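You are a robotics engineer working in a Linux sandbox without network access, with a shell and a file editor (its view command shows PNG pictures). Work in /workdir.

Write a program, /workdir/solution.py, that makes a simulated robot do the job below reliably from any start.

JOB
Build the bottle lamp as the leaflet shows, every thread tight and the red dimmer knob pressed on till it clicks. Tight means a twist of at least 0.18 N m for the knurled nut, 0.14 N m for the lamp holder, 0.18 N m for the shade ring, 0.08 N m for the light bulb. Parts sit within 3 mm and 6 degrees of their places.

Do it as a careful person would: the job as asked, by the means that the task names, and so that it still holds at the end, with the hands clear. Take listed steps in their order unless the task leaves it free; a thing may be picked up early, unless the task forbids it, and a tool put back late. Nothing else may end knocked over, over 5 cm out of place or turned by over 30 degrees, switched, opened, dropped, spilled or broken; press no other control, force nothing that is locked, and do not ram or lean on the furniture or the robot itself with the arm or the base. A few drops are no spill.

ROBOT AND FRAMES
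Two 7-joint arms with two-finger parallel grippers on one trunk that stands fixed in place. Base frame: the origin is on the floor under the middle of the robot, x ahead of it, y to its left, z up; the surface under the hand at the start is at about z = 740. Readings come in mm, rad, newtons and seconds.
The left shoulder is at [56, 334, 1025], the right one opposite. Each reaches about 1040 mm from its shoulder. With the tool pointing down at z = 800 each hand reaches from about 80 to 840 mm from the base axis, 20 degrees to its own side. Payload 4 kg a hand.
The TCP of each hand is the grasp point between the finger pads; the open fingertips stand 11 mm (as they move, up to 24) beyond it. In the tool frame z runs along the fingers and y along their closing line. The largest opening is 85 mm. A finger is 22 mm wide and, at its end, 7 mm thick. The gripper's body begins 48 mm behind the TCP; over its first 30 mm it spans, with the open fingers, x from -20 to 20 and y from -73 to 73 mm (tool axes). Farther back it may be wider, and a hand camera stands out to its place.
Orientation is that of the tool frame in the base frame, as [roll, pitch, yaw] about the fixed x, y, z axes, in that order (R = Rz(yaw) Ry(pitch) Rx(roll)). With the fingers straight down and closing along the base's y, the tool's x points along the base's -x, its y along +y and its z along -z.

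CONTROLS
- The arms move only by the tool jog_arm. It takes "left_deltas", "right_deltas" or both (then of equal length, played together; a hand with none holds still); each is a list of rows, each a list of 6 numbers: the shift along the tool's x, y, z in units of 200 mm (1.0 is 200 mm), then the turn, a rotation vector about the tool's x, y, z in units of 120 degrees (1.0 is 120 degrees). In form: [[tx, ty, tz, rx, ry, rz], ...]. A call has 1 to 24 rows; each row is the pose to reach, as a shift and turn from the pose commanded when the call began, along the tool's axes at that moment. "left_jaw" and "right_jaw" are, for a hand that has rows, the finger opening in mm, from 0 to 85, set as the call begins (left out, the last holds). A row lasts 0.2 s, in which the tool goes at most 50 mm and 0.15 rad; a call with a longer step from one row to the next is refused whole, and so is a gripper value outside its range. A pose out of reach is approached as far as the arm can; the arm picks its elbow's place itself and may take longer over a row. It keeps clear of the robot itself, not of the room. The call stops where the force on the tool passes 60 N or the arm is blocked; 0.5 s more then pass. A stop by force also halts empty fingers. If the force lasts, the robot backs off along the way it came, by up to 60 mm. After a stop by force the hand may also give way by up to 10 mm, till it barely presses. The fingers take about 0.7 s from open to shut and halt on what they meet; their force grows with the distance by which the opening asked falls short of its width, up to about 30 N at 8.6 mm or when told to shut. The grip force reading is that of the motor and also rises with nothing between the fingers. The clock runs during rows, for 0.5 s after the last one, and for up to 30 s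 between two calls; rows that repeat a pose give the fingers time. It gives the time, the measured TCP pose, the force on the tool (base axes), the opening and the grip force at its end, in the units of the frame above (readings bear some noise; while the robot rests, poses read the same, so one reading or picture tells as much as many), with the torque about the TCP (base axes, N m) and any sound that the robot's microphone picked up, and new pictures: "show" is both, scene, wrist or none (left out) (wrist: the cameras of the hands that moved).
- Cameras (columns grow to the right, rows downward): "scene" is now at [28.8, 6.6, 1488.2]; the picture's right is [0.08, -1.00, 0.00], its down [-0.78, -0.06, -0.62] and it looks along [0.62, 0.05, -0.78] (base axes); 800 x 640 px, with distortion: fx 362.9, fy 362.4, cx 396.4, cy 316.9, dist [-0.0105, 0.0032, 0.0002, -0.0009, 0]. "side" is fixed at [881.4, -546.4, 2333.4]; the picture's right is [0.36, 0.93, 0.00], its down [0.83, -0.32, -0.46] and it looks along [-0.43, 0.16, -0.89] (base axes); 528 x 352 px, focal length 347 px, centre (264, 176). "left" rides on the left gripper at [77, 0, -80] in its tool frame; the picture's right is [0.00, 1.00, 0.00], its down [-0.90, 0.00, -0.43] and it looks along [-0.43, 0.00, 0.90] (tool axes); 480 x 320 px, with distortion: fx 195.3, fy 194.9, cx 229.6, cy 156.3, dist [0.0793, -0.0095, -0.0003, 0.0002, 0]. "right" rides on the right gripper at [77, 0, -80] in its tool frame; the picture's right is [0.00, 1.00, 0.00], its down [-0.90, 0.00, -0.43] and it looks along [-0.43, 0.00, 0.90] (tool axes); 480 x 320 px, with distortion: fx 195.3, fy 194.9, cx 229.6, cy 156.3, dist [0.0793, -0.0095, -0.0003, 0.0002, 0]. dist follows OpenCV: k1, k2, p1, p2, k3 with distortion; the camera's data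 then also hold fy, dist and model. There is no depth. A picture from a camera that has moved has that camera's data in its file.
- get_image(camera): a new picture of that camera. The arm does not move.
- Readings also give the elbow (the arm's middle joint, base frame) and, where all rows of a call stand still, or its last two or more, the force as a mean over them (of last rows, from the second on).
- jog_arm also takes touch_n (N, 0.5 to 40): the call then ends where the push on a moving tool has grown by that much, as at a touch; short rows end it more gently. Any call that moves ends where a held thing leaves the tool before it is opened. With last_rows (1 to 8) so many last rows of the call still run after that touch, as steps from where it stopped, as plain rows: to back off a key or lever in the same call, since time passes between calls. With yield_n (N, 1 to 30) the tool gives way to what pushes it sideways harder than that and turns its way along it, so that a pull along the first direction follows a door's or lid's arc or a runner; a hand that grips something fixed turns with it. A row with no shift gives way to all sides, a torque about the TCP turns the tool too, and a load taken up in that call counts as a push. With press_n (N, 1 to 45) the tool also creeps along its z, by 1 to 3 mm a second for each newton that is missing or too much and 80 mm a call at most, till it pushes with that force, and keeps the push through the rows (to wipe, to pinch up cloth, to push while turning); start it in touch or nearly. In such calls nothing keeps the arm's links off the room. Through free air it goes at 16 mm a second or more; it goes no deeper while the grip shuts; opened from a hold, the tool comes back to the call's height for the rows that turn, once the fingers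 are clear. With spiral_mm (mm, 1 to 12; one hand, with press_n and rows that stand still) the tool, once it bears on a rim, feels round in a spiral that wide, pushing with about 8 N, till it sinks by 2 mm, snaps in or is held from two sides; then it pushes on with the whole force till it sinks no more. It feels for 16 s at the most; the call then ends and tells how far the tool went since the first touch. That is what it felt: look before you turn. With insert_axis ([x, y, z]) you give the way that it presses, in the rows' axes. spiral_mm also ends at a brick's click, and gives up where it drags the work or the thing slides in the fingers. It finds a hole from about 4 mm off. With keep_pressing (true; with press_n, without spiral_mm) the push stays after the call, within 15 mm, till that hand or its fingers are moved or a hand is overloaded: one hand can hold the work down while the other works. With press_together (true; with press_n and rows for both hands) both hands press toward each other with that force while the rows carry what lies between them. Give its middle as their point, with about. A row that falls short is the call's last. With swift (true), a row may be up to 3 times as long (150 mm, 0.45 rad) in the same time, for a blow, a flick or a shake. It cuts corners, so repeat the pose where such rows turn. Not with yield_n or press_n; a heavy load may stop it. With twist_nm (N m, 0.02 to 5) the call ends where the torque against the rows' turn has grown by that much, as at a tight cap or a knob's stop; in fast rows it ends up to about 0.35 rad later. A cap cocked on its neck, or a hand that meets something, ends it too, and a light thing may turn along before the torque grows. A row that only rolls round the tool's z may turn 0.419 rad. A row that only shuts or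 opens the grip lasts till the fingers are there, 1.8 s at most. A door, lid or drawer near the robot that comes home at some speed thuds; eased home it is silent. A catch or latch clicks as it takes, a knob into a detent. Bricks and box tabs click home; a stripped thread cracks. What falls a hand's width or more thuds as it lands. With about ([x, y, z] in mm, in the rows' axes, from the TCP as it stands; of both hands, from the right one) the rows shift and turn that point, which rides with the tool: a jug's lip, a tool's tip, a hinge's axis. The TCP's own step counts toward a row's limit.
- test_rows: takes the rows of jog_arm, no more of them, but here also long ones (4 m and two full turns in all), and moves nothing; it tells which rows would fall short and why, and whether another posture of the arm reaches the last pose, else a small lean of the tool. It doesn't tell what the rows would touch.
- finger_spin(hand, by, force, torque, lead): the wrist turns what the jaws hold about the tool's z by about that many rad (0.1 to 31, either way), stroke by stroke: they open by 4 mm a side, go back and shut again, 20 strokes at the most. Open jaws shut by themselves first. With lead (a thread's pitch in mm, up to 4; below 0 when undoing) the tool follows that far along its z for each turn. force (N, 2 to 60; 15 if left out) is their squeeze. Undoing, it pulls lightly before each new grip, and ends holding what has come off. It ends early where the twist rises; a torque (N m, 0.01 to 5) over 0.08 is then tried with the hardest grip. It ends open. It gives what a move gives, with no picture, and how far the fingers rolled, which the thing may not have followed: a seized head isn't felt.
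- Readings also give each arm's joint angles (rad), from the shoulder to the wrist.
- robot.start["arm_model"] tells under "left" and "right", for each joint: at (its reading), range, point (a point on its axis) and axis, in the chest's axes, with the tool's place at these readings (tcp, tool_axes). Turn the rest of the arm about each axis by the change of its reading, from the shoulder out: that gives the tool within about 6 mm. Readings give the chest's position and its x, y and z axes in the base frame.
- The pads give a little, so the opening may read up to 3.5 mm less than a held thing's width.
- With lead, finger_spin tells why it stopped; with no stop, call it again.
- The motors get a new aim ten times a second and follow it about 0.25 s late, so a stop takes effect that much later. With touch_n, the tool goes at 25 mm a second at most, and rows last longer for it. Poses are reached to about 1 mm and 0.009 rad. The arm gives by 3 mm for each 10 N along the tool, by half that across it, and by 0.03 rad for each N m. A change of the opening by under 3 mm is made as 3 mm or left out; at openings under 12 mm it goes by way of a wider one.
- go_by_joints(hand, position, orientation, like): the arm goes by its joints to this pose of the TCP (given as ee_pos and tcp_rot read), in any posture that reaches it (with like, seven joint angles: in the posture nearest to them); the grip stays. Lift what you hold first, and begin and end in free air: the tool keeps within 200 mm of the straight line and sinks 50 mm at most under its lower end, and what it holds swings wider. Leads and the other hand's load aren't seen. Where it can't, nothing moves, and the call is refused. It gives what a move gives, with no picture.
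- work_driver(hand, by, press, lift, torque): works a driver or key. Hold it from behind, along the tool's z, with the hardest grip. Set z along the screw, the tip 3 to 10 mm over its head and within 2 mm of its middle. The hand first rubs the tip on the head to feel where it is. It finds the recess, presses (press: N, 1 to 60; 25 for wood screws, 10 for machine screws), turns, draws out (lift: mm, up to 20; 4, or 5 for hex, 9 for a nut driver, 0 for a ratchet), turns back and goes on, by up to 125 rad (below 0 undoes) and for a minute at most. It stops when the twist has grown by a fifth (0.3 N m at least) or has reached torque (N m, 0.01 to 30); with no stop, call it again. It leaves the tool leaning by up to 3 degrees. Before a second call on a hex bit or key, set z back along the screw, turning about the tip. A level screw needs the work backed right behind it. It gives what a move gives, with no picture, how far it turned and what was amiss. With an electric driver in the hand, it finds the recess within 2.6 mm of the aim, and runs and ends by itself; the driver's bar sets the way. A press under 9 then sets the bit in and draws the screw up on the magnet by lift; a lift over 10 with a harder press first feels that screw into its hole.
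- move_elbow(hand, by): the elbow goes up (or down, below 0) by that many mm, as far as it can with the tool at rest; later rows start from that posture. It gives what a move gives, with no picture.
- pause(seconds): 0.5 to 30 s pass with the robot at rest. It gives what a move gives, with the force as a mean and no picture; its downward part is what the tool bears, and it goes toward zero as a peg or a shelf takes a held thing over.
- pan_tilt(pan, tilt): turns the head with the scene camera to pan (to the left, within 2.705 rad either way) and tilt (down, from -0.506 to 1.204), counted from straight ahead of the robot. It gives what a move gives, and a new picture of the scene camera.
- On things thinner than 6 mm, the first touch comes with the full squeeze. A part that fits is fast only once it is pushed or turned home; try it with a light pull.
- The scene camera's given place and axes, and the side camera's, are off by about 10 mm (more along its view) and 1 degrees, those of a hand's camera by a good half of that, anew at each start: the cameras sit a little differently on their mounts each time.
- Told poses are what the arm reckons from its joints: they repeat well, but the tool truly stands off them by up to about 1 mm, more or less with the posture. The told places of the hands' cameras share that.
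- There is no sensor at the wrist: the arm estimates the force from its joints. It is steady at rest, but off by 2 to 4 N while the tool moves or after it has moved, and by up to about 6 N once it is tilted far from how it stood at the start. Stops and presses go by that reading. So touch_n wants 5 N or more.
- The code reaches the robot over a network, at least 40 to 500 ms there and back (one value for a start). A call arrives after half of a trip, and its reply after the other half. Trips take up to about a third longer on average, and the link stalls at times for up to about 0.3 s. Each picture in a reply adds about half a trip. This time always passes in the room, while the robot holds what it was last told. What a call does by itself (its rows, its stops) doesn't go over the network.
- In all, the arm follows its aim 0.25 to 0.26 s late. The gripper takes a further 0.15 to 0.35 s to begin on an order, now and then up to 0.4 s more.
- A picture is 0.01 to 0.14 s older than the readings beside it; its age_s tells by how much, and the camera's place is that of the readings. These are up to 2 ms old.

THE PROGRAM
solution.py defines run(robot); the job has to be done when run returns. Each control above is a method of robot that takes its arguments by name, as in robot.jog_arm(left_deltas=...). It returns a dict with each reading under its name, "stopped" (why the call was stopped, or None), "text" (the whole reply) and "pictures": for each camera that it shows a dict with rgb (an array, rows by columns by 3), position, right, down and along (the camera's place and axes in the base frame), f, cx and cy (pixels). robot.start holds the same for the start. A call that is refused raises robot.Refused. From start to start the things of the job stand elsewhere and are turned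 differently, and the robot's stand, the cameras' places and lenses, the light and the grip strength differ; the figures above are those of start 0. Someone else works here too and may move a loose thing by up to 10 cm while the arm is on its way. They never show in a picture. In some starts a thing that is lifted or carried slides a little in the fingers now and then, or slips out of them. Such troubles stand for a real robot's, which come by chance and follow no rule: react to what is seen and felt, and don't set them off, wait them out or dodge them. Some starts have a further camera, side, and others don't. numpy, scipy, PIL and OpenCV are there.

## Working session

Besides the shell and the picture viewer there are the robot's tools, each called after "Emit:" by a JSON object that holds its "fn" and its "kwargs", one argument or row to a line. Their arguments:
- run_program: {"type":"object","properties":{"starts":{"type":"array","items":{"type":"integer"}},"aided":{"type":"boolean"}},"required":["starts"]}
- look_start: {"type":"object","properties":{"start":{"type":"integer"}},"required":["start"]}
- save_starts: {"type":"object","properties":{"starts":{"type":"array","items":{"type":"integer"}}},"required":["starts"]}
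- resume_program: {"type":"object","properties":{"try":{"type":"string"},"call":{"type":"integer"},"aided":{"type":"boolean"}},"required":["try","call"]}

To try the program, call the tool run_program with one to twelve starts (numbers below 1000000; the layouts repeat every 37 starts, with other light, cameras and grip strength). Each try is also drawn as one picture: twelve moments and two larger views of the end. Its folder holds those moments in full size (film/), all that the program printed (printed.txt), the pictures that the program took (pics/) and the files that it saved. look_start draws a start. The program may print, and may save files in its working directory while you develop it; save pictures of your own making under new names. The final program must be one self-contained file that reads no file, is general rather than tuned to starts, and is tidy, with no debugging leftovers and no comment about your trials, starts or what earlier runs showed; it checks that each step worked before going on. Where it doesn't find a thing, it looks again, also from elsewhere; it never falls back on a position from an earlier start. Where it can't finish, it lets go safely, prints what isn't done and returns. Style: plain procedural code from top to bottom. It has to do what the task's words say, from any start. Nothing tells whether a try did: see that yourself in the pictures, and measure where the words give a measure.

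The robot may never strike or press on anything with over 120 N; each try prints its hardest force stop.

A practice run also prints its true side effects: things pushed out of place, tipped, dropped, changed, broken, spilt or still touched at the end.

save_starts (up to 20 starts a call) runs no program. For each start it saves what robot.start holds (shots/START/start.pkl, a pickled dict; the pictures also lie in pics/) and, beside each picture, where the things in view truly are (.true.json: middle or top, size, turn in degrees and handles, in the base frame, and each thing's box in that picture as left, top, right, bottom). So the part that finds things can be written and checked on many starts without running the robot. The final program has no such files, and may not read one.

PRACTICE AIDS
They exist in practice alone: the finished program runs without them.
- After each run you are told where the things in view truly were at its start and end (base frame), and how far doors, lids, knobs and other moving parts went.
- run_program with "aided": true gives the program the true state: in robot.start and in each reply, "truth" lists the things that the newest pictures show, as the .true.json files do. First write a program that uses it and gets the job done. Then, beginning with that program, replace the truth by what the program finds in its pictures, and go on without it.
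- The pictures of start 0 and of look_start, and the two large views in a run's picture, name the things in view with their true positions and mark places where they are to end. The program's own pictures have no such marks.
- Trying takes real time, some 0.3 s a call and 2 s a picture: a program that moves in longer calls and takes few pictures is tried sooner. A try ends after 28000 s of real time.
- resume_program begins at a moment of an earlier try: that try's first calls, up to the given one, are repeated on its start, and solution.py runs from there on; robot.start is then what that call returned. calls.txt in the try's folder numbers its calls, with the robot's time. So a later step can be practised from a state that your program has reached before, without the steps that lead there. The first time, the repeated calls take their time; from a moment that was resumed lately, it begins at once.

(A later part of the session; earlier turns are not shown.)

```bash
cd /workdir && cat src/c_shapes.py src/d_vision.py
```

```text
# ---------------------------------------------------------------- the parts

def turned(*loops):
    """Section of a turned part from counter-clockwise loops of (radius, height), its middle put at height 0.

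    Each row is a corner, the step to the next one, that face's normal and the normal of the face before.
    """
    rows = []
    for loop in loops:
        corners = np.array(loop, float)
        steps = np.roll(corners, -1, 0) - corners
        normals = unit(steps[:, ::-1] * [1, -1])
        rows.append(np.hstack([corners, steps, normals, np.roll(normals, 1, 0)]))
    section = np.vstack(rows)
    section[:, 1] -= section[:, 1].max() / 2
    return section


def tube(inner, outer, height, bottom=0.0):
    return [(inner, bottom), (outer, bottom), (outer, bottom + height), (inner, bottom + height)]


def bead(radius, height, end):
    bulge = np.linspace(-1, 1, 7)
    flank = zip(np.sqrt(radius ** 2 - (radius ** 2 - end ** 2) * bulge ** 2), (bulge + 1) * height / 2)
    return [(5.6, 0), *flank, (5.6, height)]


SHAPES = {
    "foot": turned([(0, 0), (71, 0), (72, 23.6), (68.2, 28), (4.8, 28), (4.8, 229), (0, 229)]),
    "knob": turned([(3, 0), (10.3, 0), (10.4, 14.3), (8.9, 16), (0, 16), (0, 10), (3, 10)]),
    "cup": turned([(5.5, 0), (29.3, 0), (29.7, 12.7), (27.7, 12.7), (27.3, 4.5), (5.5, 4.5)]),
    "bottle": turned([(5.5, 0), (25.8, 0), (25.8, 72), (24.4, 79.7), (20.8, 86), (13, 90), (12.8, 120), (5.5, 120)]),
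    "collar": turned(tube(14.8, 18.2, 13.4)),
    "cap": turned([(14, 0), (16.8, 0), (16.8, 9.5), (10, 13), (5.4, 13), (5.4, 8), (14, 8)]),
    "yellow bead": turned(bead(16, 22, 10)),
    "spacer": turned(tube(5.5, 10.9, 10)),
    "green bead": turned(bead(13.4, 18, 8.6)),
    "nut": turned(tube(5.1, 13.2, 11)),
    "holder": turned([(5.2, 0), (12, 0), (16.4, 4.7), (16.9, 18), (20.8, 18), (20.8, 22), (13.9, 22), (13.7, 52),
                      (6.6, 52), (6.6, 33), (0, 33), (0, 8), (5.2, 8)]),
    "carrier": turned(tube(14.5, 20.4, 8.8)),
    "ring": turned(tube(14.4, 19.8, 11.8)),
    "bulb": turned([(0, 0), (2.7, 0), (5.4, 2.5), (5.4, 19), (6.8, 19.5), (19.4, 39), (21.1, 48), (19.4, 56), (14.6, 62.7),
                    (7.9, 67), (0, 69)]),
    "shade": turned([(69.3, 0), (70.3, 0), (44.4, 96), (43.4, 96)], tube(0, 8.9, 14, 102)),
}

# Ranges of redness, blueness, tint and lightness, all in logs of the board's colour.
MATERIALS = {
    "red": [(0.42, 9, -0.3, 0.7, -9, 9, -9, 9)],
    "blue": [(-9, -0.33, 0.55, 9, -9, 9, -9, 9)],
    "green": [(-9, -0.36, -9, 0.0, -9, 9, -9, 9)],
    "yellow": [(-0.09, 0.045, -9, -0.52, -9, 9, -9, 9)],
    "brass": [(0.04, 0.4, -9, -0.27, -9, 9, -9, 9), (-0.2, 0.1, -9, 0.1, -9, 9, 0.33, 9)],
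    "white": [(-9, 9, 0.13, 0.38, -0.05, 0.07, -0.7, 9)],
    "black": [(-9, 9, 0.02, 0.4, -0.09, 0.08, -9, -0.42)],
    "walnut": [(-9, 0.36, -0.25, 0.35, 0.075, 9, -9, -0.1)],
    "twine": [(0.03, 0.18, -0.33, -0.055, -9, 0.07, -9, -0.08)],
    "cream": [(-0.11, -0.03, 0.0, 0.14, -9, 9, -9, 9)],
}

# What each part is made of, and the tilts at which it can rest.
LOOKS = {
    "foot": ("walnut", (0,)), "shade": ("cream", (0, 75.5, 180)), "bottle": ("blue", (0, 90)),
    "cup": ("brass", (0, 180, 90)), "carrier": ("brass", (0, 180)), "bulb": ("white", (71, 0)),
    "holder": ("white", (103, 0, 180)), "knob": ("red", (0, 180, 90)), "green bead": ("green", (0, 90)),
    "yellow bead": ("yellow", (0, 90)), "cap": ("brass", (0, 180, 90)), "ring": ("black", (0, 90)),
    "nut": ("white", (0, 90)), "spacer": ("white", (0, 90)), "collar": ("twine", (0, 90)),
}
SYMMETRIC = ("collar", "yellow bead", "spacer", "green bead", "nut", "ring")
SPOKED = ("carrier", "shade")


def half_height(name):
    return SHAPES[name][:, 1].max()


def radius_of(name):
    return SHAPES[name][:, 0].max()


def size_of(name):
    return float(np.hypot(*SHAPES[name][:, :2].T).max())


def reach_along(name, axis, direction):
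    """How far the part extends from its middle in a direction."""
    cosine = np.clip(axis @ direction, -1, 1)
    return (SHAPES[name][:, :2] @ [np.sqrt(1 - cosine ** 2), cosine]).max()


def girth(section, heights):
    """The outer radius of a turned shape at these heights."""
    share = (np.asarray(heights, float)[..., None] - section[:, 1]) / np.where(section[:, 3] == 0, 1e-9, section[:, 3])
    return np.where((share >= 0) & (share <= 1), section[:, 0] + share * section[:, 2], 0).max(-1)


def grip_width(name):
    return 2 * float(girth(SHAPES[name], np.mean(GRIPS[name][:2]) - half_height(name)))


def slices(section, tolerance):
    """Stacked cylinders (radius, bottom, top) that enclose a turned shape within a tolerance."""
    heights = np.arange(section[:, 1].min() + 0.25, section[:, 1].max(), 0.5)
    found = []
    for height, radius in zip(heights, girth(section, heights)):
        if found and max(found[-1][0], radius) - min(found[-1][3], radius) < tolerance * (1 + radius / 30):
            found[-1] = [max(found[-1][0], radius), found[-1][1], height + 0.25, min(found[-1][3], radius)]
        else:
            found.append([radius, height - 0.25, height + 0.25, radius])
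    return np.array(found)[:, :3]


def spoke_points(name, place, radii):
    """Points on the four spokes of the carrier or the shade."""
    height = -2.5 if name == "carrier" else 37.0
    spokes = np.array([place["spoke"], np.cross(place["axis"], place["spoke"])])
    return place["centre"] + height * place["axis"] + (np.vstack([spokes, -spokes])[:, None] * np.array(radii)[:, None]).reshape(-1, 3)


def upright(centre, turn=45.0):
    """A place: the middle of a part, its axis and, for what has spokes, the direction of one."""
    return {"centre": np.asarray(centre, float), "axis": UP, "spoke": level(turn)}


def lying(centre, axis):
    return {"centre": centre, "axis": axis, "spoke": frame_along(axis)[:, 0]}


def carried(place, rot, position=0 * UP):
    """A place that is turned about the origin and then shifted."""
    return {"centre": position + rot @ place["centre"], "axis": rot @ place["axis"], "spoke": rot @ place["spoke"]}


def posts_of(name, place, tolerance=2.2):
    """Upright cylinders (x, y, radius, bottom, top) that enclose a part."""
    cosine = abs(place["axis"][2])
    sine = np.sqrt(max(1 - cosine ** 2, 0))
    posts = []
    for radius, bottom, top in slices(SHAPES[name], tolerance):
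        cuts = np.linspace(bottom, top, 2 + int((top - bottom) * sine / 12))
        for low, high in zip(cuts, cuts[1:]):
            x, y, z = place["centre"] + place["axis"] * (low + high) / 2
            extent = (high - low) / 2 * cosine + radius * sine
            posts.append((x, y, radius + (high - low) / 2 * sine * (0.25 + 0.75 * cosine), z - extent, z + extent))
    if name == "carrier":
        posts += [(x, y, 4.0, z - 2, z + 2) for x, y, z in spoke_points(name, place, np.arange(23, 76, 7))]
        posts += [(x, y, 5.0, z - 7, z + 7) for x, y, z in spoke_points(name, place, [78]) + 5 * place["axis"]]
    return posts


def spheres_of(name, place):
    """Spheres (x, y, z, radius) that stand for a part."""
    rows = []
    for x, y, radius, bottom, top in posts_of(name, upright(0 * UP, 0.0)):
        size = min(radius, max((top - bottom) / 2, 3.0), 14.0)
        ring = radius - size
        angles = np.linspace(0, 360, 1 + int(4 * ring / max(size, 6)), endpoint=False)
        heights = np.linspace(bottom + size, top - size, max(1, int(np.ceil((top - bottom) / (1.6 * max(size, 8))))))
        rows += [(*(np.array([x, y, height]) + ring * level(angle)), size) for angle in angles for height in heights]
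    rows = np.array(rows)
    frame = np.array([place["spoke"], np.cross(place["axis"], place["spoke"]), place["axis"]])
    return np.c_[place["centre"] + rows[:, :3] @ frame, rows[:, 3]]


# ---------------------------------------------------------------- cameras

CAMERA_PLACE = np.array([77.0, 0.0, -80.0])
CAMERA_AXES = Rotation.from_euler("YZ", [-25.5, 90], degrees=True).as_matrix()


def make_view(picture, hand, tool, width):
    return {"hand": hand, "rgb": picture["rgb"].astype(np.float32), "tool": tool, "width": width,
            "focal": np.array([picture["f"], picture.get("fy", picture["f"])], float),
            "middle": np.array([picture["cx"], picture["cy"]], float),
            "dist": np.array(picture.get("dist", np.zeros(5)), float),
            "told": (tool[0] + tool[1] @ CAMERA_PLACE, tool[1] @ CAMERA_AXES)}


def eye_of(view, mount=None):
    """Place and axes of the camera, corrected by the error of its mount (shift, rotation vector)."""
    mount = STATE["mounts"][view["hand"]] if mount is None else mount
    position, axes = view["told"]
    return position + axes @ mount[:3], axes @ Rotation.from_rotvec(np.radians(mount[3:])).as_matrix()


def project(view, points, eye=None):
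    position, axes = eye or eye_of(view)
    local = (np.asarray(points, float) - position) @ axes
    flat = np.clip(local[..., :2] / np.maximum(local[..., 2:], 1e-3), -1.9, 1.9)
    x, y, (k1, k2, p1, p2, k3) = flat[..., 0], flat[..., 1], view["dist"]
    r2 = np.minimum(x * x + y * y, 3.0)
    scale = 1 + r2 * (k1 + r2 * (k2 + r2 * k3))
    bent = np.stack([x * scale + 2 * p1 * x * y + p2 * (r2 + 2 * x * x), y * scale + p1 * (r2 + 2 * y * y) + 2 * p2 * x * y], -1)
    return bent * view["focal"] + view["middle"]


def sample(image, pixels):
    pixels = np.asarray(pixels, np.float32)
    if pixels.size == 0:
        return np.zeros(pixels.shape[:-1] + image.shape[2:], np.float32)
    rows = pixels.reshape(-1, pixels.shape[-2], 2)
    values = cv2.remap(image, rows[..., 0], rows[..., 1], cv2.INTER_LINEAR, borderMode=cv2.BORDER_REPLICATE)
    return values.reshape(pixels.shape[:-1] + image.shape[2:])


def open_sight(view):
    """Mask of the picture: 1 where the hand itself is not in the way."""
    half, tip = view["width"] / 2, fingertip(view["width"])
    pieces = [[(11.5, half - 0.3, tip + 0.5), (11.5, half + 8, tip), (11.5, half - 0.3, tip - 40), (11.5, half + 8, tip - 40)],
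              [(9, half + 7, tip - 7), (9, half + 14, tip - 9), (12, half + 17, tip - 40), (12, half, tip - 40)],
              [(15, half + 1, tip - 38), (15, half + 30, tip - 39), (16, half / 2 + 52, tip - 66), (20, 66, -75), (20, 12, -70), (18, 9, -56)],
              [(16, 0, -47), (16, 30, -47), (20, 0, -75), (20, 30, -75)], [(34, 0, -66), (30, 30, -66), (0, 0, -66)]]
    mask = np.ones(view["rgb"].shape[:2], np.float32)
    for piece in pieces:
        for side in (-1, 1):
            corners = np.vstack([np.array(piece) * [x, side, 1] for x in (-1, 1)])
            pixels = project(view, view["tool"][0] + corners @ view["tool"][1].T)
            cv2.fillConvexPoly(mask, cv2.convexHull((pixels * 8).astype(np.int32)), 0, shift=3)
    mask[[0, 1, -2, -1]] = mask[:, [0, 1, -2, -1]] = 0
    return mask


def hidden(eye, points, posts):
    """Which points the posts hide from the eye."""
    posts = np.asarray(posts).reshape(-1, 5)
    rays = eye - points
    offsets = posts[:, :2] - points[..., None, :2]
    ends = np.sort((posts[:, 3:] - points[..., None, 2:]) / (rays[..., None, 2:] + 1e-9), -1)
    nearest = (offsets * rays[..., None, :2]).sum(-1) / ((rays[..., :2] ** 2).sum(-1, keepdims=True) + 1e-9)
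    nearest = np.clip(nearest, np.maximum(ends[..., 0], 0), np.minimum(ends[..., 1], 1))
    gaps = np.linalg.norm(offsets - nearest[..., None] * rays[..., None, :2], axis=-1)
    return ((gaps < posts[:, 2]) & (ends[..., 1] > 0) & (ends[..., 0] < 1)).any(-1)


def in_sight(view, points, blockers=()):
    """Which points lie in the picture and are hidden neither by the hand nor by these posts."""
    if "open" not in view:
        view["open"] = open_sight(view)
    seen = sample(view["open"], project(view, points)) > 0.5
    return seen & ~hidden(eye_of(view)[0], points, blockers) if len(blockers) else seen


def blocking(views, centre, radius, posts):
    """Those of the posts that stand near a line of sight to a ball."""
    posts = np.asarray(posts).reshape(-1, 5)
    grown = posts + radius * np.array([0, 0, 1, -1, 1])
    eyes = np.array([eye_of(view)[0] for view in views])
    return posts[[hidden(eyes, centre[None], post).any() for post in grown]]


def material_map(view, material):
    """For each pixel, how well its colour suits the material, from 0 to 1."""
    if material not in view:
        red, green, blue = np.log(cv2.GaussianBlur(view["rgb"], (0, 0), 0.6) / STATE["wood"][view["hand"]] + 0.06).transpose(2, 0, 1)
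        features = ((red - green, 0.04), (blue - green, 0.07), (red - green + 0.45 * (blue - green), 0.03), (green, 0.2))
        view[material] = np.max([np.prod([np.clip(np.minimum(value - low, high - value) / soft + 0.5, 0, 1)
                                          for (value, soft), low, high in zip(features, box[::2], box[1::2])], axis=0)
                                 for box in MATERIALS[material]], axis=0).astype(np.float32)
    return view[material]


# ---------------------------------------------------------------- outlines

def crossings(section, points, rays):
    """Distances along the rays at which they cross the surface of a turned shape (nan for none)."""
    start, step, normal = section[:, :2], section[:, 2:4], section[:, 4:6]
    rise = (normal * start).sum(1) - normal[:, 1] * points[:, 2:]
    climb = -normal[:, 1] * rays[:, 2:]
    flat = normal[:, 0] ** 2
    a = climb ** 2 - flat * (rays[:, :2] ** 2).sum(1)[:, None]
    b = rise * climb - flat * (points[:, :2] * rays[:, :2]).sum(1)[:, None]
    c = rise ** 2 - flat * (points[:, :2] ** 2).sum(1)[:, None]
    square = b * b - a * c
    root = np.sqrt(np.where(square > -1e-6, np.maximum(square, 0), np.nan))
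    far = (-b + np.array([-1, 1])[:, None, None] * root) / np.where(np.abs(a) < 1e-9, 1e-9, a)
    hits = points[:, None] + far[..., None] * rays[:, None]
    offset = np.stack([np.hypot(hits[..., 0], hits[..., 1]), hits[..., 2]], -1) - start
    share = (offset * step).sum(-1) / (step ** 2).sum(1)
    real = (share >= 0) & (share <= 1) & (np.abs((offset * normal).sum(-1)) < 0.05) & (start[:, 0] + start[:, 0] + step[:, 0] > 0)
    return np.where(real, far, np.nan).transpose(1, 0, 2).reshape(len(points), -1)


def outline(view, section, centre, axis, blockers=(), spacing=2.0):
    """Visible edges of a turned shape: points, their outward directions, and which have the background behind them."""
    eye = eye_of(view)[0]
    across = np.cross(axis, eye - centre + 1e-6)
    frame = np.array([np.cross(unit(across), axis), unit(across), axis])
    eye = frame @ (eye - centre)
    gap = spacing * np.linalg.norm(eye) / view["focal"][0]
    rows = []
    for corner, step, normal, before in section.reshape(-1, 4, 2):
        radius, height = corner
        if radius > 0:
            convex = before[0] * normal[1] - before[1] * normal[0] > 0
            angles = np.linspace(-np.pi, np.pi, int(np.clip(2 * np.pi * radius / gap, 16, 140)), endpoint=False)
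            toward = np.stack([eye[0] * np.cos(angles) - radius, np.full(len(angles), eye[2] - height)], 1)
            faces = (toward @ before > 0).astype(int) + (toward @ normal > 0)
            edge = ((faces == 1) & convex) | ((faces == 2) & (before @ normal < 0.5))
            rows += [(angle, radius, height, *unit(before + normal), 1) for angle in angles[edge]]
        cosine = (normal @ [radius, height - eye[2]]) / max(normal[0] * eye[0], 1e-9)
        if normal[0] > 0.01 and abs(cosine) < 1:
            count = int(np.clip(np.linalg.norm(step) / gap * np.sqrt(1 - cosine ** 2) * eye[0] / np.linalg.norm(eye), 1, 40))
            rows += [(side * np.arccos(cosine), *(corner + (i + 0.5) / count * step), *normal, 0)
                     for i in range(count) for side in (-1, 1)]
    angle, radius, height, out, up, rim = np.array(rows).T
    radial = np.stack([np.cos(angle), np.sin(angle), 0 * angle], 1)
    points = radial * radius[:, None] + UP * height[:, None]
    outward = radial * out[:, None] + UP * up[:, None]
    rays = unit(eye - points)
    far = crossings(section, points + 0.2 * outward, rays)
    square = unit(np.cross(np.cross(UP, radial), rays))
    outward = np.where(rim[:, None] > 0, square * np.where((square * outward).sum(1) < 0, -1, 1)[:, None], outward)
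    points, outward = centre + points @ frame, outward @ frame
    keep = ~(far > 0).any(1) & in_sight(view, points, blockers)
    return points[keep], outward[keep], ~(far < 0).any(1)[keep]


def surface(view, section, centre, axis, blockers=()):
    """Visible points on the faces of a turned shape, and the share of its picture that each stands for."""
    frame = frame_along(axis).T
    eye = frame @ (eye_of(view)[0] - centre)
    gap = max(3.0, np.abs(section[:, :2]).max() / 7)
    rows = []
    for start, step, normal, _ in section.reshape(-1, 4, 2):
        length = np.linalg.norm(step)
        count = int(np.ceil(length / gap))
        for radius, height in start + step * (np.arange(count)[:, None] + 0.5) / count:
            rows += [(angle, radius, height, *normal, radius * length / count)
                     for angle in (np.arange(14) + len(rows) % 3 / 3) * np.pi / 7]
    angle, radius, height, out, up, area = np.array(rows).T
    radial = np.stack([np.cos(angle), np.sin(angle), 0 * angle], 1)
    points, normals = radial * radius[:, None] + UP * height[:, None], radial * out[:, None] + UP * up[:, None]
    facing = (normals * unit(eye - points)).sum(1)
    front = (facing > 0.2) & (area > 0)
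    points, normals, area = points[front], normals[front], (area * facing ** 2)[front]
    keep = ~(crossings(section, points + 0.2 * normals, unit(eye - points)) > 0).any(1)
    points, area = centre + points[keep] @ frame, area[keep] / area[keep].sum()
    keep = in_sight(view, points, blockers)
    return points[keep], area[keep]


def in_picture(view, points, outward):
    """Pixels of edge points and the directions across their edges."""
    eye = eye_of(view)
    pixels = project(view, points, eye)
    along = unit(project(view, points + 0.5 * np.cross(outward, unit(eye[0] - points)), eye) - pixels)
    return pixels, np.stack([along[:, 1], -along[:, 0]], 1)


def contrast(inner, outer):
    """How different two colours are, with a change of hue counting for more than a change of light."""
    change = (inner - outer) / (0.5 * (inner + outer).mean(-1, keepdims=True) + 25)
    hue = inner / (inner.mean(-1, keepdims=True) + 15) - outer / (outer.mean(-1, keepdims=True) + 15)
    return np.sqrt(0.2 * (change ** 2).sum(-1) + (hue ** 2).sum(-1))


def trace(view, points, outward, reach):
    """Looks across an expected outline for the real one: its pixels, their directions and weights."""
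    pixels, normals = in_picture(view, points, outward)
    if len(points) == 0:
        return pixels, normals, np.zeros(0)
    offsets = np.arange(-reach - 2.25, reach + 2.3, 0.25)
    lines = pixels[:, None] + offsets[:, None] * normals[:, None]
    aside = 0.7 * normals[:, None, ::-1] * [-1, 1]
    colours = (sample(view["rgb"], lines - aside) + sample(view["rgb"], lines) + sample(view["rgb"], lines + aside)) / 3
    strength, offsets = contrast(colours[:, :-6], colours[:, 6:]), offsets[3:-3]
    peaks = (strength[:, 4:-4] >= strength[:, 3:-5]) & (strength[:, 4:-4] > strength[:, 5:-3])
    liked = np.sqrt(strength[:, 4:-4]) * peaks * np.exp(-0.5 * (offsets[4:-4] / reach) ** 2)
    best, rows = liked.argmax(1) + 4, np.arange(len(points))
    window = best[:, None] + np.arange(-4, 5)
    changes = (colours[:, :-6] - colours[:, 6:])[rows[:, None], window]
    slopes = (changes * unit(changes[:, 4:5])).sum(-1)
    slopes = np.maximum(slopes - 0.8 * slopes.max(1, keepdims=True), 0) + 1e-9
    found = (slopes * offsets[window]).sum(1) / slopes.sum(1)
    return pixels + found[:, None] * normals, normals, np.clip(strength[rows, best] / 0.15, 0, 1) * (liked.max(1) > 0)


def edge_votes(view, outlines, normals):
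    """For each outline, given in pixels, how much of it lies on edges of the picture."""
    strength = contrast(sample(view["rgb"], outlines - 0.8 * normals), sample(view["rgb"], outlines + 0.8 * normals))
    return np.tanh(strength / 0.3).mean(1)


def disc(radius, step):
    ticks = np.arange(-int(radius / step), int(radius / step) + 1) * step
    grid = np.stack(np.meshgrid(ticks, ticks), -1).reshape(-1, 2)
    return grid[np.hypot(grid[:, 0], grid[:, 1]) <= radius]


def slide(view, section, centre, axis, radius, blockers=()):
    """Moves a shape on the level, by up to radius, to where its outline lies best on the picture's edges."""
    points, outward, _ = outline(view, section, centre, axis, blockers, 3.0)
    if len(points) < 6:
        return centre
    moves = np.pad(disc(radius, radius / 12), ((0, 0), (0, 1)))
    pixels, normals = in_picture(view, points, outward)
    return centre + moves[edge_votes(view, project(view, points + moves[:, None]), normals).argmax()]


def misfit(view, points, found, eye=None):
    pixels, normals, weights = found
    return ((project(view, points, eye) - pixels) * normals).sum(1) * weights


def refine(views, section, centre, axis, slack, lean=(0, 0), reaches=(2.0, 1.25), blockers=(), frame=None):
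    """Fits a shape to the edges in the views.

    slack tells how far it may be from the guess along the frame's axes, lean how far it may tilt from
    the frame's z and how far it may swing round it.
    """
    guess = (np.asarray(centre, float), np.asarray(axis, float))
    frame = np.eye(3) if frame is None else frame
    pivot = unit(np.cross(frame[:, 2], guess[1]) + 1e-6 * frame[:, 0])
    sideways = np.array([pivot, np.cross(guess[1], pivot)]).T
    scale = np.r_[slack, np.radians(lean)]

    def moved(change):
        change = change * scale
        return guess[0] + frame @ change[:3], Rotation.from_rotvec(sideways @ change[3:]).as_matrix()

    change, support = np.zeros(5), 0.0
    for reach in reaches:
        centre, turn = moved(change)
        traced = []
        for view in views:
            points, outward, _ = outline(view, section, centre, turn @ guess[1], blockers)
            if len(points) > 5:
                traced.append((view, (points - centre) @ turn, trace(view, points, outward, reach), eye_of(view)))
        if not traced:
            return guess[0], guess[1], 0.0

        def errors(change):
            centre, turn = moved(change)
            return np.concatenate([misfit(view, centre + local @ turn.T, found, eye) for view, local, found, eye in traced] + [0.7 * change])

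        fit = least_squares(errors, change, loss="cauchy", f_scale=0.3 * reach, max_nfev=12)
        change = fit.x
        weights = np.concatenate([found[2] for _, _, found, _ in traced])
        support = float(np.mean(weights * (np.abs(fit.fun[:-5]) < 0.8 * weights)))
    centre, turn = moved(change)
    return centre, turn @ guess[1], support
```

```bash
cd /workdir && cat src/e_calib.py src/f_find.py
```

```text
# ---------------------------------------------------------------- calibration

def straight_edge(view, start, end, count, outward):
    """Points along a straight edge and the directions across it, as the camera sees it."""
    points = np.linspace(start, end, count)
    across = unit(np.cross(points[-1] - points[0], eye_of(view)[0] - points))
    return points, across * np.where(across @ outward < 0, -1, 1)[:, None]


def pad_edges(view):
    """The edges of the finger pads that stand against the background."""
    position, rot = view["tool"]
    half, tip = view["width"] / 2 + 0.1, fingertip(view["width"]) + 0.5
    lines = [((-8, half, tip), (8, half, tip), 7, (0, -1, 1)), ((-11, half, tip - 33), (-11, half, tip - 4), 12, (-1, -1, 0)),
             ((8.5, half + 2, tip), (8.5, half + 5, tip), 3, (0, 0, 1))]
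    edges = [straight_edge(view, position + rot @ (np.array(start) * side), position + rot @ (np.array(end) * side),
                           count, rot @ (np.array(outward) * side))
             for start, end, count, outward in lines for side in ((1, 1, 1), (1, -1, 1))]
    return tuple(np.vstack(rows) for rows in zip(*edges))


def rough_mount(views):
    """The camera's shift at which the dark finger pads fit the pictures best."""
    best, hand = (-np.inf, None), views[0]["hand"]
    STATE["mounts"][hand] = np.zeros(6)
    edges = [pad_edges(view) for view in views]
    normals = [in_picture(view, *edge)[1] for view, edge in zip(views, edges)]
    logs = [np.log(cv2.GaussianBlur(view["rgb"].mean(2), (0, 0), 0.8) + 15) for view in views]
    for depth in np.arange(-28, 29, 2.0):
        shifts = np.c_[disc(17, 0.7), np.full(len(disc(17, 0.7)), depth)]
        votes = 0
        for view, (points, _), normal, log in zip(views, edges, normals, logs):
            pixels = project(view, points - (shifts @ view["told"][1].T)[:, None])
            votes = votes + np.tanh(2 * (sample(log, pixels + 1.5 * normal) - sample(log, pixels - 1.5 * normal))).mean(1)
        best = max(best, (votes.max(), shifts[votes.argmax()]), key=lambda entry: entry[0])
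    return np.r_[best[1], 0, 0, 0]


def set_frame(thing, x, y, yaw):
    STATE[thing] = {"centre": np.array([x, y]), "axes": np.array([level(yaw)[:2], level(yaw + 90)[:2]]).T}


def on_board(x, y, z=BOARD_Z):
    """A point given from the middle of the board."""
    return np.r_[STATE["board"]["centre"] + STATE["board"]["axes"] @ [x, y], z]


def board_edges(view):
    edges, eye = [], eye_of(view)[0]
    corners = [on_board(x * BOARD_HALF[0], y * BOARD_HALF[1]) for x, y in ((1, -1), (1, 1), (-1, 1), (-1, -1))]
    for start, end in zip(corners, corners[1:] + corners[:1]):
        outward = unit(np.cross(end - start, UP))
        lower = UP * (TABLE_Z - BOARD_Z) * ((eye - start) @ outward > 0)
        points, across = straight_edge(view, start + lower, end + lower, int(np.linalg.norm(end - start) / 10), outward)
        seen = in_sight(view, points) & (np.linalg.norm(points - eye, axis=1) < 750)
        edges.append((points[seen], across[seen]))
    return tuple(np.vstack(rows) for rows in zip(*edges))


def rough_board(views):
    """Middle of the wood-coloured rectangle on the table."""
    xs, ys = np.arange(130.0, 950, 4), np.arange(-720.0, 720, 4)
    grid = np.stack([*np.meshgrid(xs, ys, indexing="ij"), np.full((len(xs), len(ys)), BOARD_Z)], -1)
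    total, count = 0, 0
    for view in views:
        colours = sample(view["rgb"], project(view, grid))
        seen = in_sight(view, grid)
        total, count = total + seen * np.log((colours[..., 0] + 10) / (colours[..., 2] + 10)), count + seen
    warmth = total / np.maximum(count, 1)
    wood = (np.clip((warmth - np.percentile(warmth[count > 0], 85) + 0.2) / 0.1, -1, 1) * (count > 0)).astype(np.float32)
    best = (-np.inf,)
    for yaw in np.arange(-8.0, 8.1, 1.0):
        local = grid[:105, :231, :2] - grid[52, 115, :2]
        inside = (np.abs(local @ level(yaw)[:2]) < BOARD_HALF[0]) & (np.abs(local @ level(yaw + 90)[:2]) < BOARD_HALF[1])
        votes = cv2.filter2D(wood, -1, inside.astype(np.float32), borderType=cv2.BORDER_CONSTANT)
        row, column = np.unravel_index(votes.argmax(), votes.shape)
        best = max(best, (votes.max(), xs[row], ys[column], yaw))
    return np.array(best[1:])


def calibrate(views):
    """Finds how the hand cameras sit on their mounts, and where the board lies."""
    for hand in HANDS:
        STATE["mounts"][hand] = rough_mount([view for view in views if view["hand"] == hand and view["width"] > 25])
    values = np.r_[STATE["mounts"]["left"], STATE["mounts"]["right"], rough_board(views)]

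    def adopt(values):
        STATE["mounts"].update(left=values[:6], right=values[6:12])
        set_frame("board", *values[12:])

    for reach in (5.0, 3.0, 1.5, 1.25):
        adopt(values)
        traced = []
        for view in views:
            pads, rim = pad_edges(view), board_edges(view)
            traced.append((view, pads[0], trace(view, *pads, min(reach, 2.0)),
                           np.c_[seen_from("board", rim[0]).T, rim[0][:, 2]], trace(view, *rim, reach)))

        def errors(values):
            adopt(values)
            rows = [values[:12] / np.tile([12, 12, 24, 1.2, 1.2, 1.2], 2)]
            for view, pads, pads_found, rim, rim_found in traced:
                rim = np.c_[STATE["board"]["centre"] + rim[:, :2] @ STATE["board"]["axes"].T, rim[:, 2]]
                rows += [misfit(view, pads, pads_found) * (view["width"] > 25), 0.6 * misfit(view, rim, rim_found)]
            return np.concatenate(rows)

        values = least_squares(errors, values, loss="cauchy", f_scale=0.2 * reach, max_nfev=15).x
    adopt(values)
    for view in views:
        view.pop("open", None)
    spots = np.array([on_board(x, y) for x in range(-150, 151, 15) for y in range(-410, 411, 15)])
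    for hand in HANDS:
        STATE["wood"][hand] = np.median(np.vstack([sample(view["rgb"], project(view, spots))[in_sight(view, spots)]
                                                   for view in views if view["hand"] == hand]), 0)


# ---------------------------------------------------------------- finding things in pictures

def top_view(views, material, middle, half, height):
    """A grid on the table and how much of a material the views show at that height above it."""
    ticks = [np.arange(-span, span + 1, 3.0) for span in half]
    flat = middle[:2] + np.stack(np.meshgrid(*ticks, indexing="ij"), -1)
    grid = np.concatenate([flat, rest_height(flat)[..., None] + height], -1)
    total, weight = 0.0, 0.02
    for view in views:
        share = in_sight(view, grid) * np.minimum(1, 350 / np.linalg.norm(grid - eye_of(view)[0], axis=-1)) ** 3
        total, weight = total + share * sample(material_map(view, material), project(view, grid)), weight + share
    return grid, (total / weight).astype(np.float32)


def find_leaflet(views):
    """Finds the line on which the leaflet stands."""
    grid, paper = top_view(views, "white", on_board(270, 150), (210, 480), 3.0)
    local = grid[:61, :161, :2] - grid[30, 80, :2]
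    best = (-np.inf,)
    for yaw in np.arange(-24.0, 24.1, 1.5):
        behind, along = local @ level(yaw)[:2], local @ level(yaw + 90)[:2]
        kernel = (np.abs(behind) < 18) * (np.abs(along) < 205) * np.sign(behind)
        votes = cv2.filter2D(paper, -1, kernel.astype(np.float32), borderType=cv2.BORDER_CONSTANT)
        best = max(best, (votes.max(), yaw, votes.argmax()))
    set_frame("leaflet", *grid.reshape(-1, 3)[best[2], :2], best[1])


def on_table(points):
    """Which points lie on the open part of the table."""
    x, y = seen_from("board", points)
    behind, along = seen_from("leaflet", points)
    return (x > -208) & (x < 330) & (np.abs(y) < np.where(x > 70, 495, 630)) & ((behind < 0) | (np.abs(along) > 300))


def rest_height(points):
    """Height of whatever a small thing would lie on at these points."""
    heights = floor_height(points)
    if "foot" in STATE["parts"]:
        heights = np.where(apart(points, STATE["parts"]["foot"]["centre"]) < 70, FOOT_TOP, heights)
    return heights


def candidates(views, name, tilt, middle, half, count):
    """The places where the views best show a patch of this part's colour and size."""
    standing = tilt in (0, 180)
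    height = 28.0 if name == "foot" else min(reach_along(name, leaning(0, tilt), -UP) * (1.6 if standing else 1.0), 65.0)
    size = radius_of(name) if standing else np.sqrt(radius_of(name) * half_height(name))
    grid, shown = top_view(views, LOOKS[name][0], middle, half, height)
    ticks = np.arange(-int(size / 3 + 5), int(size / 3 + 5) + 1) * 3.0
    radii = np.hypot(ticks, ticks[:, None])
    hole = SHAPES[name][:, 0].min() if standing and name != "shade" else 0.0
    inside, around = (radii < size) & (radii > hole - 1), (radii > size + 3) & (radii < size + 13)
    votes = cv2.filter2D(shown, -1, (inside / inside.sum() - 0.7 * around / around.sum()).astype(np.float32)) * on_table(grid)
    found = []
    while len(found) < count and votes.max() > 0.12:
        peak = grid.reshape(-1, 3)[votes.argmax()]
        found.append((float(votes.max()), peak))
        votes[apart(grid, peak) < 1.3 * size + 6] = 0
    return found


def evidence(view, name, centre, axis, moves, blockers=()):
    """How much of a part the view shows, and for each move of the part how well its colour and its edges fit."""
    inner, areas = surface(view, SHAPES[name], centre, axis, blockers)
    points, outward, behind = outline(view, SHAPES[name], centre, axis, blockers, 3.0)
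    if areas.sum() < 0.15 or len(points) < 5:
        return 0.0, np.zeros(len(moves)), np.zeros(len(moves))
    middle = areas @ inner / areas.sum()
    shifts = project(view, middle + moves) - project(view, middle)
    shown = material_map(view, LOOKS[name][0])
    colour = sample(shown, project(view, inner) + shifts[:, None]) @ areas / areas.sum()
    pixels, normals = in_picture(view, points, outward)
    normals *= np.sign(((project(view, points + outward) - pixels) * normals).sum(1))[:, None]
    if behind.any():
        colour *= 1 - 0.7 * sample(shown, (pixels + 3.0 * normals)[behind] + shifts[:, None]).mean(1)
    weight = areas.sum() * min(1.0, 250 / np.linalg.norm(eye_of(view)[0] - centre)) ** 2
    return weight, colour, edge_votes(view, pixels + shifts[:, None], normals)


def best_move(views, name, centre, axis, moves, blockers=()):
    """Tries these moves of a part; gives how well the best one fits the views, and where it leads."""
    total, weights = 0.0, 0.03
    for view in views:
        weight, colour, edges = evidence(view, name, centre, axis, moves, blockers)
        total, weights = total + weight * colour * (0.3 + edges), weights + weight
    return float(total.max() / weights), centre + moves[total.argmax()]


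def level_moves(radius):
    return np.pad(disc(radius, radius / 7), ((0, 0), (0, 1)))


def rated(views, name, centre, axis, blockers=()):
    """A place with its score (how well it suits the views, 0 to 1) and its merit (which also counts how much it explains)."""
    total, length, weights = 0.0, 0.0, 0.0
    for view in views:
        weight, colour, _ = evidence(view, name, centre, axis, np.zeros((1, 3)), blockers)
        if weight:
            points, outward, _ = outline(view, SHAPES[name], centre, axis, blockers)
            found = trace(view, points, outward, 1.5)
            sharp = np.mean(found[2] * (np.abs(misfit(view, points, found)) < 0.9 * found[2]))
            total, weights = total + weight * colour[0] * (0.15 + 0.85 * sharp), weights + weight
            length += weight * len(points) * np.linalg.norm(eye_of(view)[0] - centre) / view["focal"][0]
    score = total / (weights + 0.03)
    flipped = axis[2] < -0.7 and name not in SYMMETRIC and name not in STATE["fallen"]
    merit = score * (length / (weights + 1e-9) / 100) ** 0.25 * (0.75 if flipped else 1.0)
    return dict(lying(centre, axis), score=score, merit=merit, shown=weights)


def best_views(views, name, centre, blockers, count=4):
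    """The views that show most of a part."""
    probes = centre + 0.6 * radius_of(name) * np.vstack([UP, circle(1.0, 6) + 0.3 * UP])
    merits = [in_sight(view, probes, blockers).mean() ** 2 / np.linalg.norm(eye_of(view)[0] - centre) for view in views]
    return [views[k] for k in np.argsort(merits)[::-1][:count] if merits[k] > 0]


def settled(name, centre, axis):
    """Middle and axis of a part that rests at this spot about as it is turned, and whether the ground there is even."""
    axis = -axis if name in SYMMETRIC and axis[2] < 0 else axis
    tilt = min(LOOKS[name][1], key=lambda tilt: abs(tilt - angle_between(axis, UP)))
    axis = leaning(heading(axis), tilt)
    extent = max(radius_of(name), half_height(name) * np.hypot(*axis[:2]))
    ground = (floor_height if name == "foot" else rest_height)(centre + np.vstack([0 * UP, circle(extent, 12)]))
    tips = 4.2 if name == "carrier" and tilt else 0.0
    return np.r_[centre[:2], ground[0] + tips + reach_along(name, axis, -UP)], axis, np.ptp(ground) == 0


def sunk(name, centre, axis):
    """How deep a part would reach into the board or the table."""
    corners = SHAPES[name][:, None, :1] * circle(1.0, 16) + SHAPES[name][:, None, 1:2] * UP
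    return max(0.0, -floor_gaps(centre + corners @ frame_along(axis).T, 0.0).min())


def polish(views, name, centre, axis, blockers):
    """Fits a resting part to the edges; it may lean where the ground is uneven or the views call for it."""
    rest, rest_axis, even = settled(name, centre, axis)
    fit = refine(views, SHAPES[name], rest, rest_axis, (3, 3, 0), (0, 8 * (abs(rest_axis[2]) < 0.99)), blockers=blockers)
    best = rated(views, name, *fit[:2], blockers)
    if name != "foot" and not (even and best["score"] > 0.72):
        fit = (centre, axis)
        for _ in range(2):
            fit = refine(views, SHAPES[name], *fit[:2], (3, 3, 3), (9, 9), blockers=blockers)
        loose = rated(views, name, *fit[:2], blockers)
        price = (0.06 if even else 0.02) + 0.03 * max(0.0, sunk(name, *fit[:2]) - 1.0)
        if loose["score"] - price > best["score"]:
            best = dict(loose, merit=loose["merit"] * (1 - price / loose["score"]))
    return dict(best, spoke=find_spoke(views, name, best, blockers)) if name in SPOKED else best


def fit_at(views, name, spot, tilt, blockers):
    """The fits of a part that rests with this tilt near a spot."""
    views = best_views(views, name, spot, blockers)
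    if not views:
        return []
    blockers = blocking(views, spot, 2 * size_of(name), blockers)
    turns = [0] if tilt in (0, 180) else range(0, 180 if name in SYMMETRIC else 360, 20)
    radius = 5 + 0.3 * max(radius_of(name), half_height(name) * (name != "foot"))
    rests = [settled(name, spot, leaning(turn, tilt))[:2] for turn in turns]
    tries = [(*best_move(views[:3], name, centre, axis, level_moves(radius), blockers), axis) for centre, axis in rests]
    tries = sorted(tries, key=lambda entry: -entry[0])[:2]
    return [polish(views, name, best_move(views, name, centre, axis, level_moves(radius / 3), blockers)[1], axis, blockers)
            for score, centre, axis in tries if score > max(0.08, 0.8 * tries[0][0])]


def search(views, name, middle, half, blockers, count=4):
    """The fair fits of a part within a region, one for each spot, the best one first."""
    found = []
    for tilt in LOOKS[name][1]:
        for vote, spot in candidates(views, name, tilt, middle, half, count):
            if vote > 0.6 * max([fit["score"] for fit in found], default=0):
                found += fit_at(views, name, spot, tilt, blockers)
    found = sorted((fit for fit in found if fit["score"] > 0.15), key=lambda fit: -fit["merit"])
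    return [fit for k, fit in enumerate(found) if all(apart(fit["centre"], better["centre"]) > 15 for better in found[:k])]


def find_spoke(views, name, place, blockers=()):
    """The direction of one of the four spokes of the carrier or the shade."""
    frame, turns = frame_along(place["axis"]), np.arange(0.0, 90.0, 1.5)
    radii = np.arange(26, 72, 4) if name == "carrier" else np.arange(14, 40, 3)
    points = np.array([spoke_points(name, dict(place, spoke=frame @ level(turn)), radii) for turn in turns])
    votes = sum((sample(material_map(view, "brass"), project(view, points)) * in_sight(view, points, blockers)).sum(1) for view in views)
    votes = np.maximum(votes - 0.5 * (votes.max() + np.median(votes)), 0)
    return frame @ level(np.degrees(np.angle(votes @ np.exp(4j * np.radians(turns)))) / 4)


def find_shaft(views, blockers=()):
    """Looks for the dimmer's shaft, a light dot on the dark foot, and notes it; tells whether it stood out."""
    middle = np.r_[STATE["parts"]["foot"]["centre"][:2], STEPS["knob"][1]]
    tops = middle + np.vstack([circle(SHAFT_RADIUS + off, 400) for off in (-1, 0, 1)])
    blockers = [*blockers, (*middle[:2], 8.0, FOOT_TOP, STEPS["cup"][1])]
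    total, count = 0.0, 0.2
    for view in views:
        light = np.log(cv2.GaussianBlur(view["rgb"][..., 2], (0, 0), 0.7) + 12)
        stands_out = sample(light, project(view, tops)) - sample(light, project(view, tops[:, None] + circle(7.0, 8))).max(1)
        seen = in_sight(view, tops, blockers)
        total, count = total + seen * stands_out, count + seen
    votes = total / count
    if votes.max() < 0.12:
        return False
    top = refine(views, turned(tube(0, 3, 9)), tops[votes.argmax()] - 4.5 * UP, UP, (1, 1, 0), reaches=(1.25, 1.0), blockers=blockers)[0]
    STATE["shaft"] = (top - middle) * [1, 1, 0]
    return True
```

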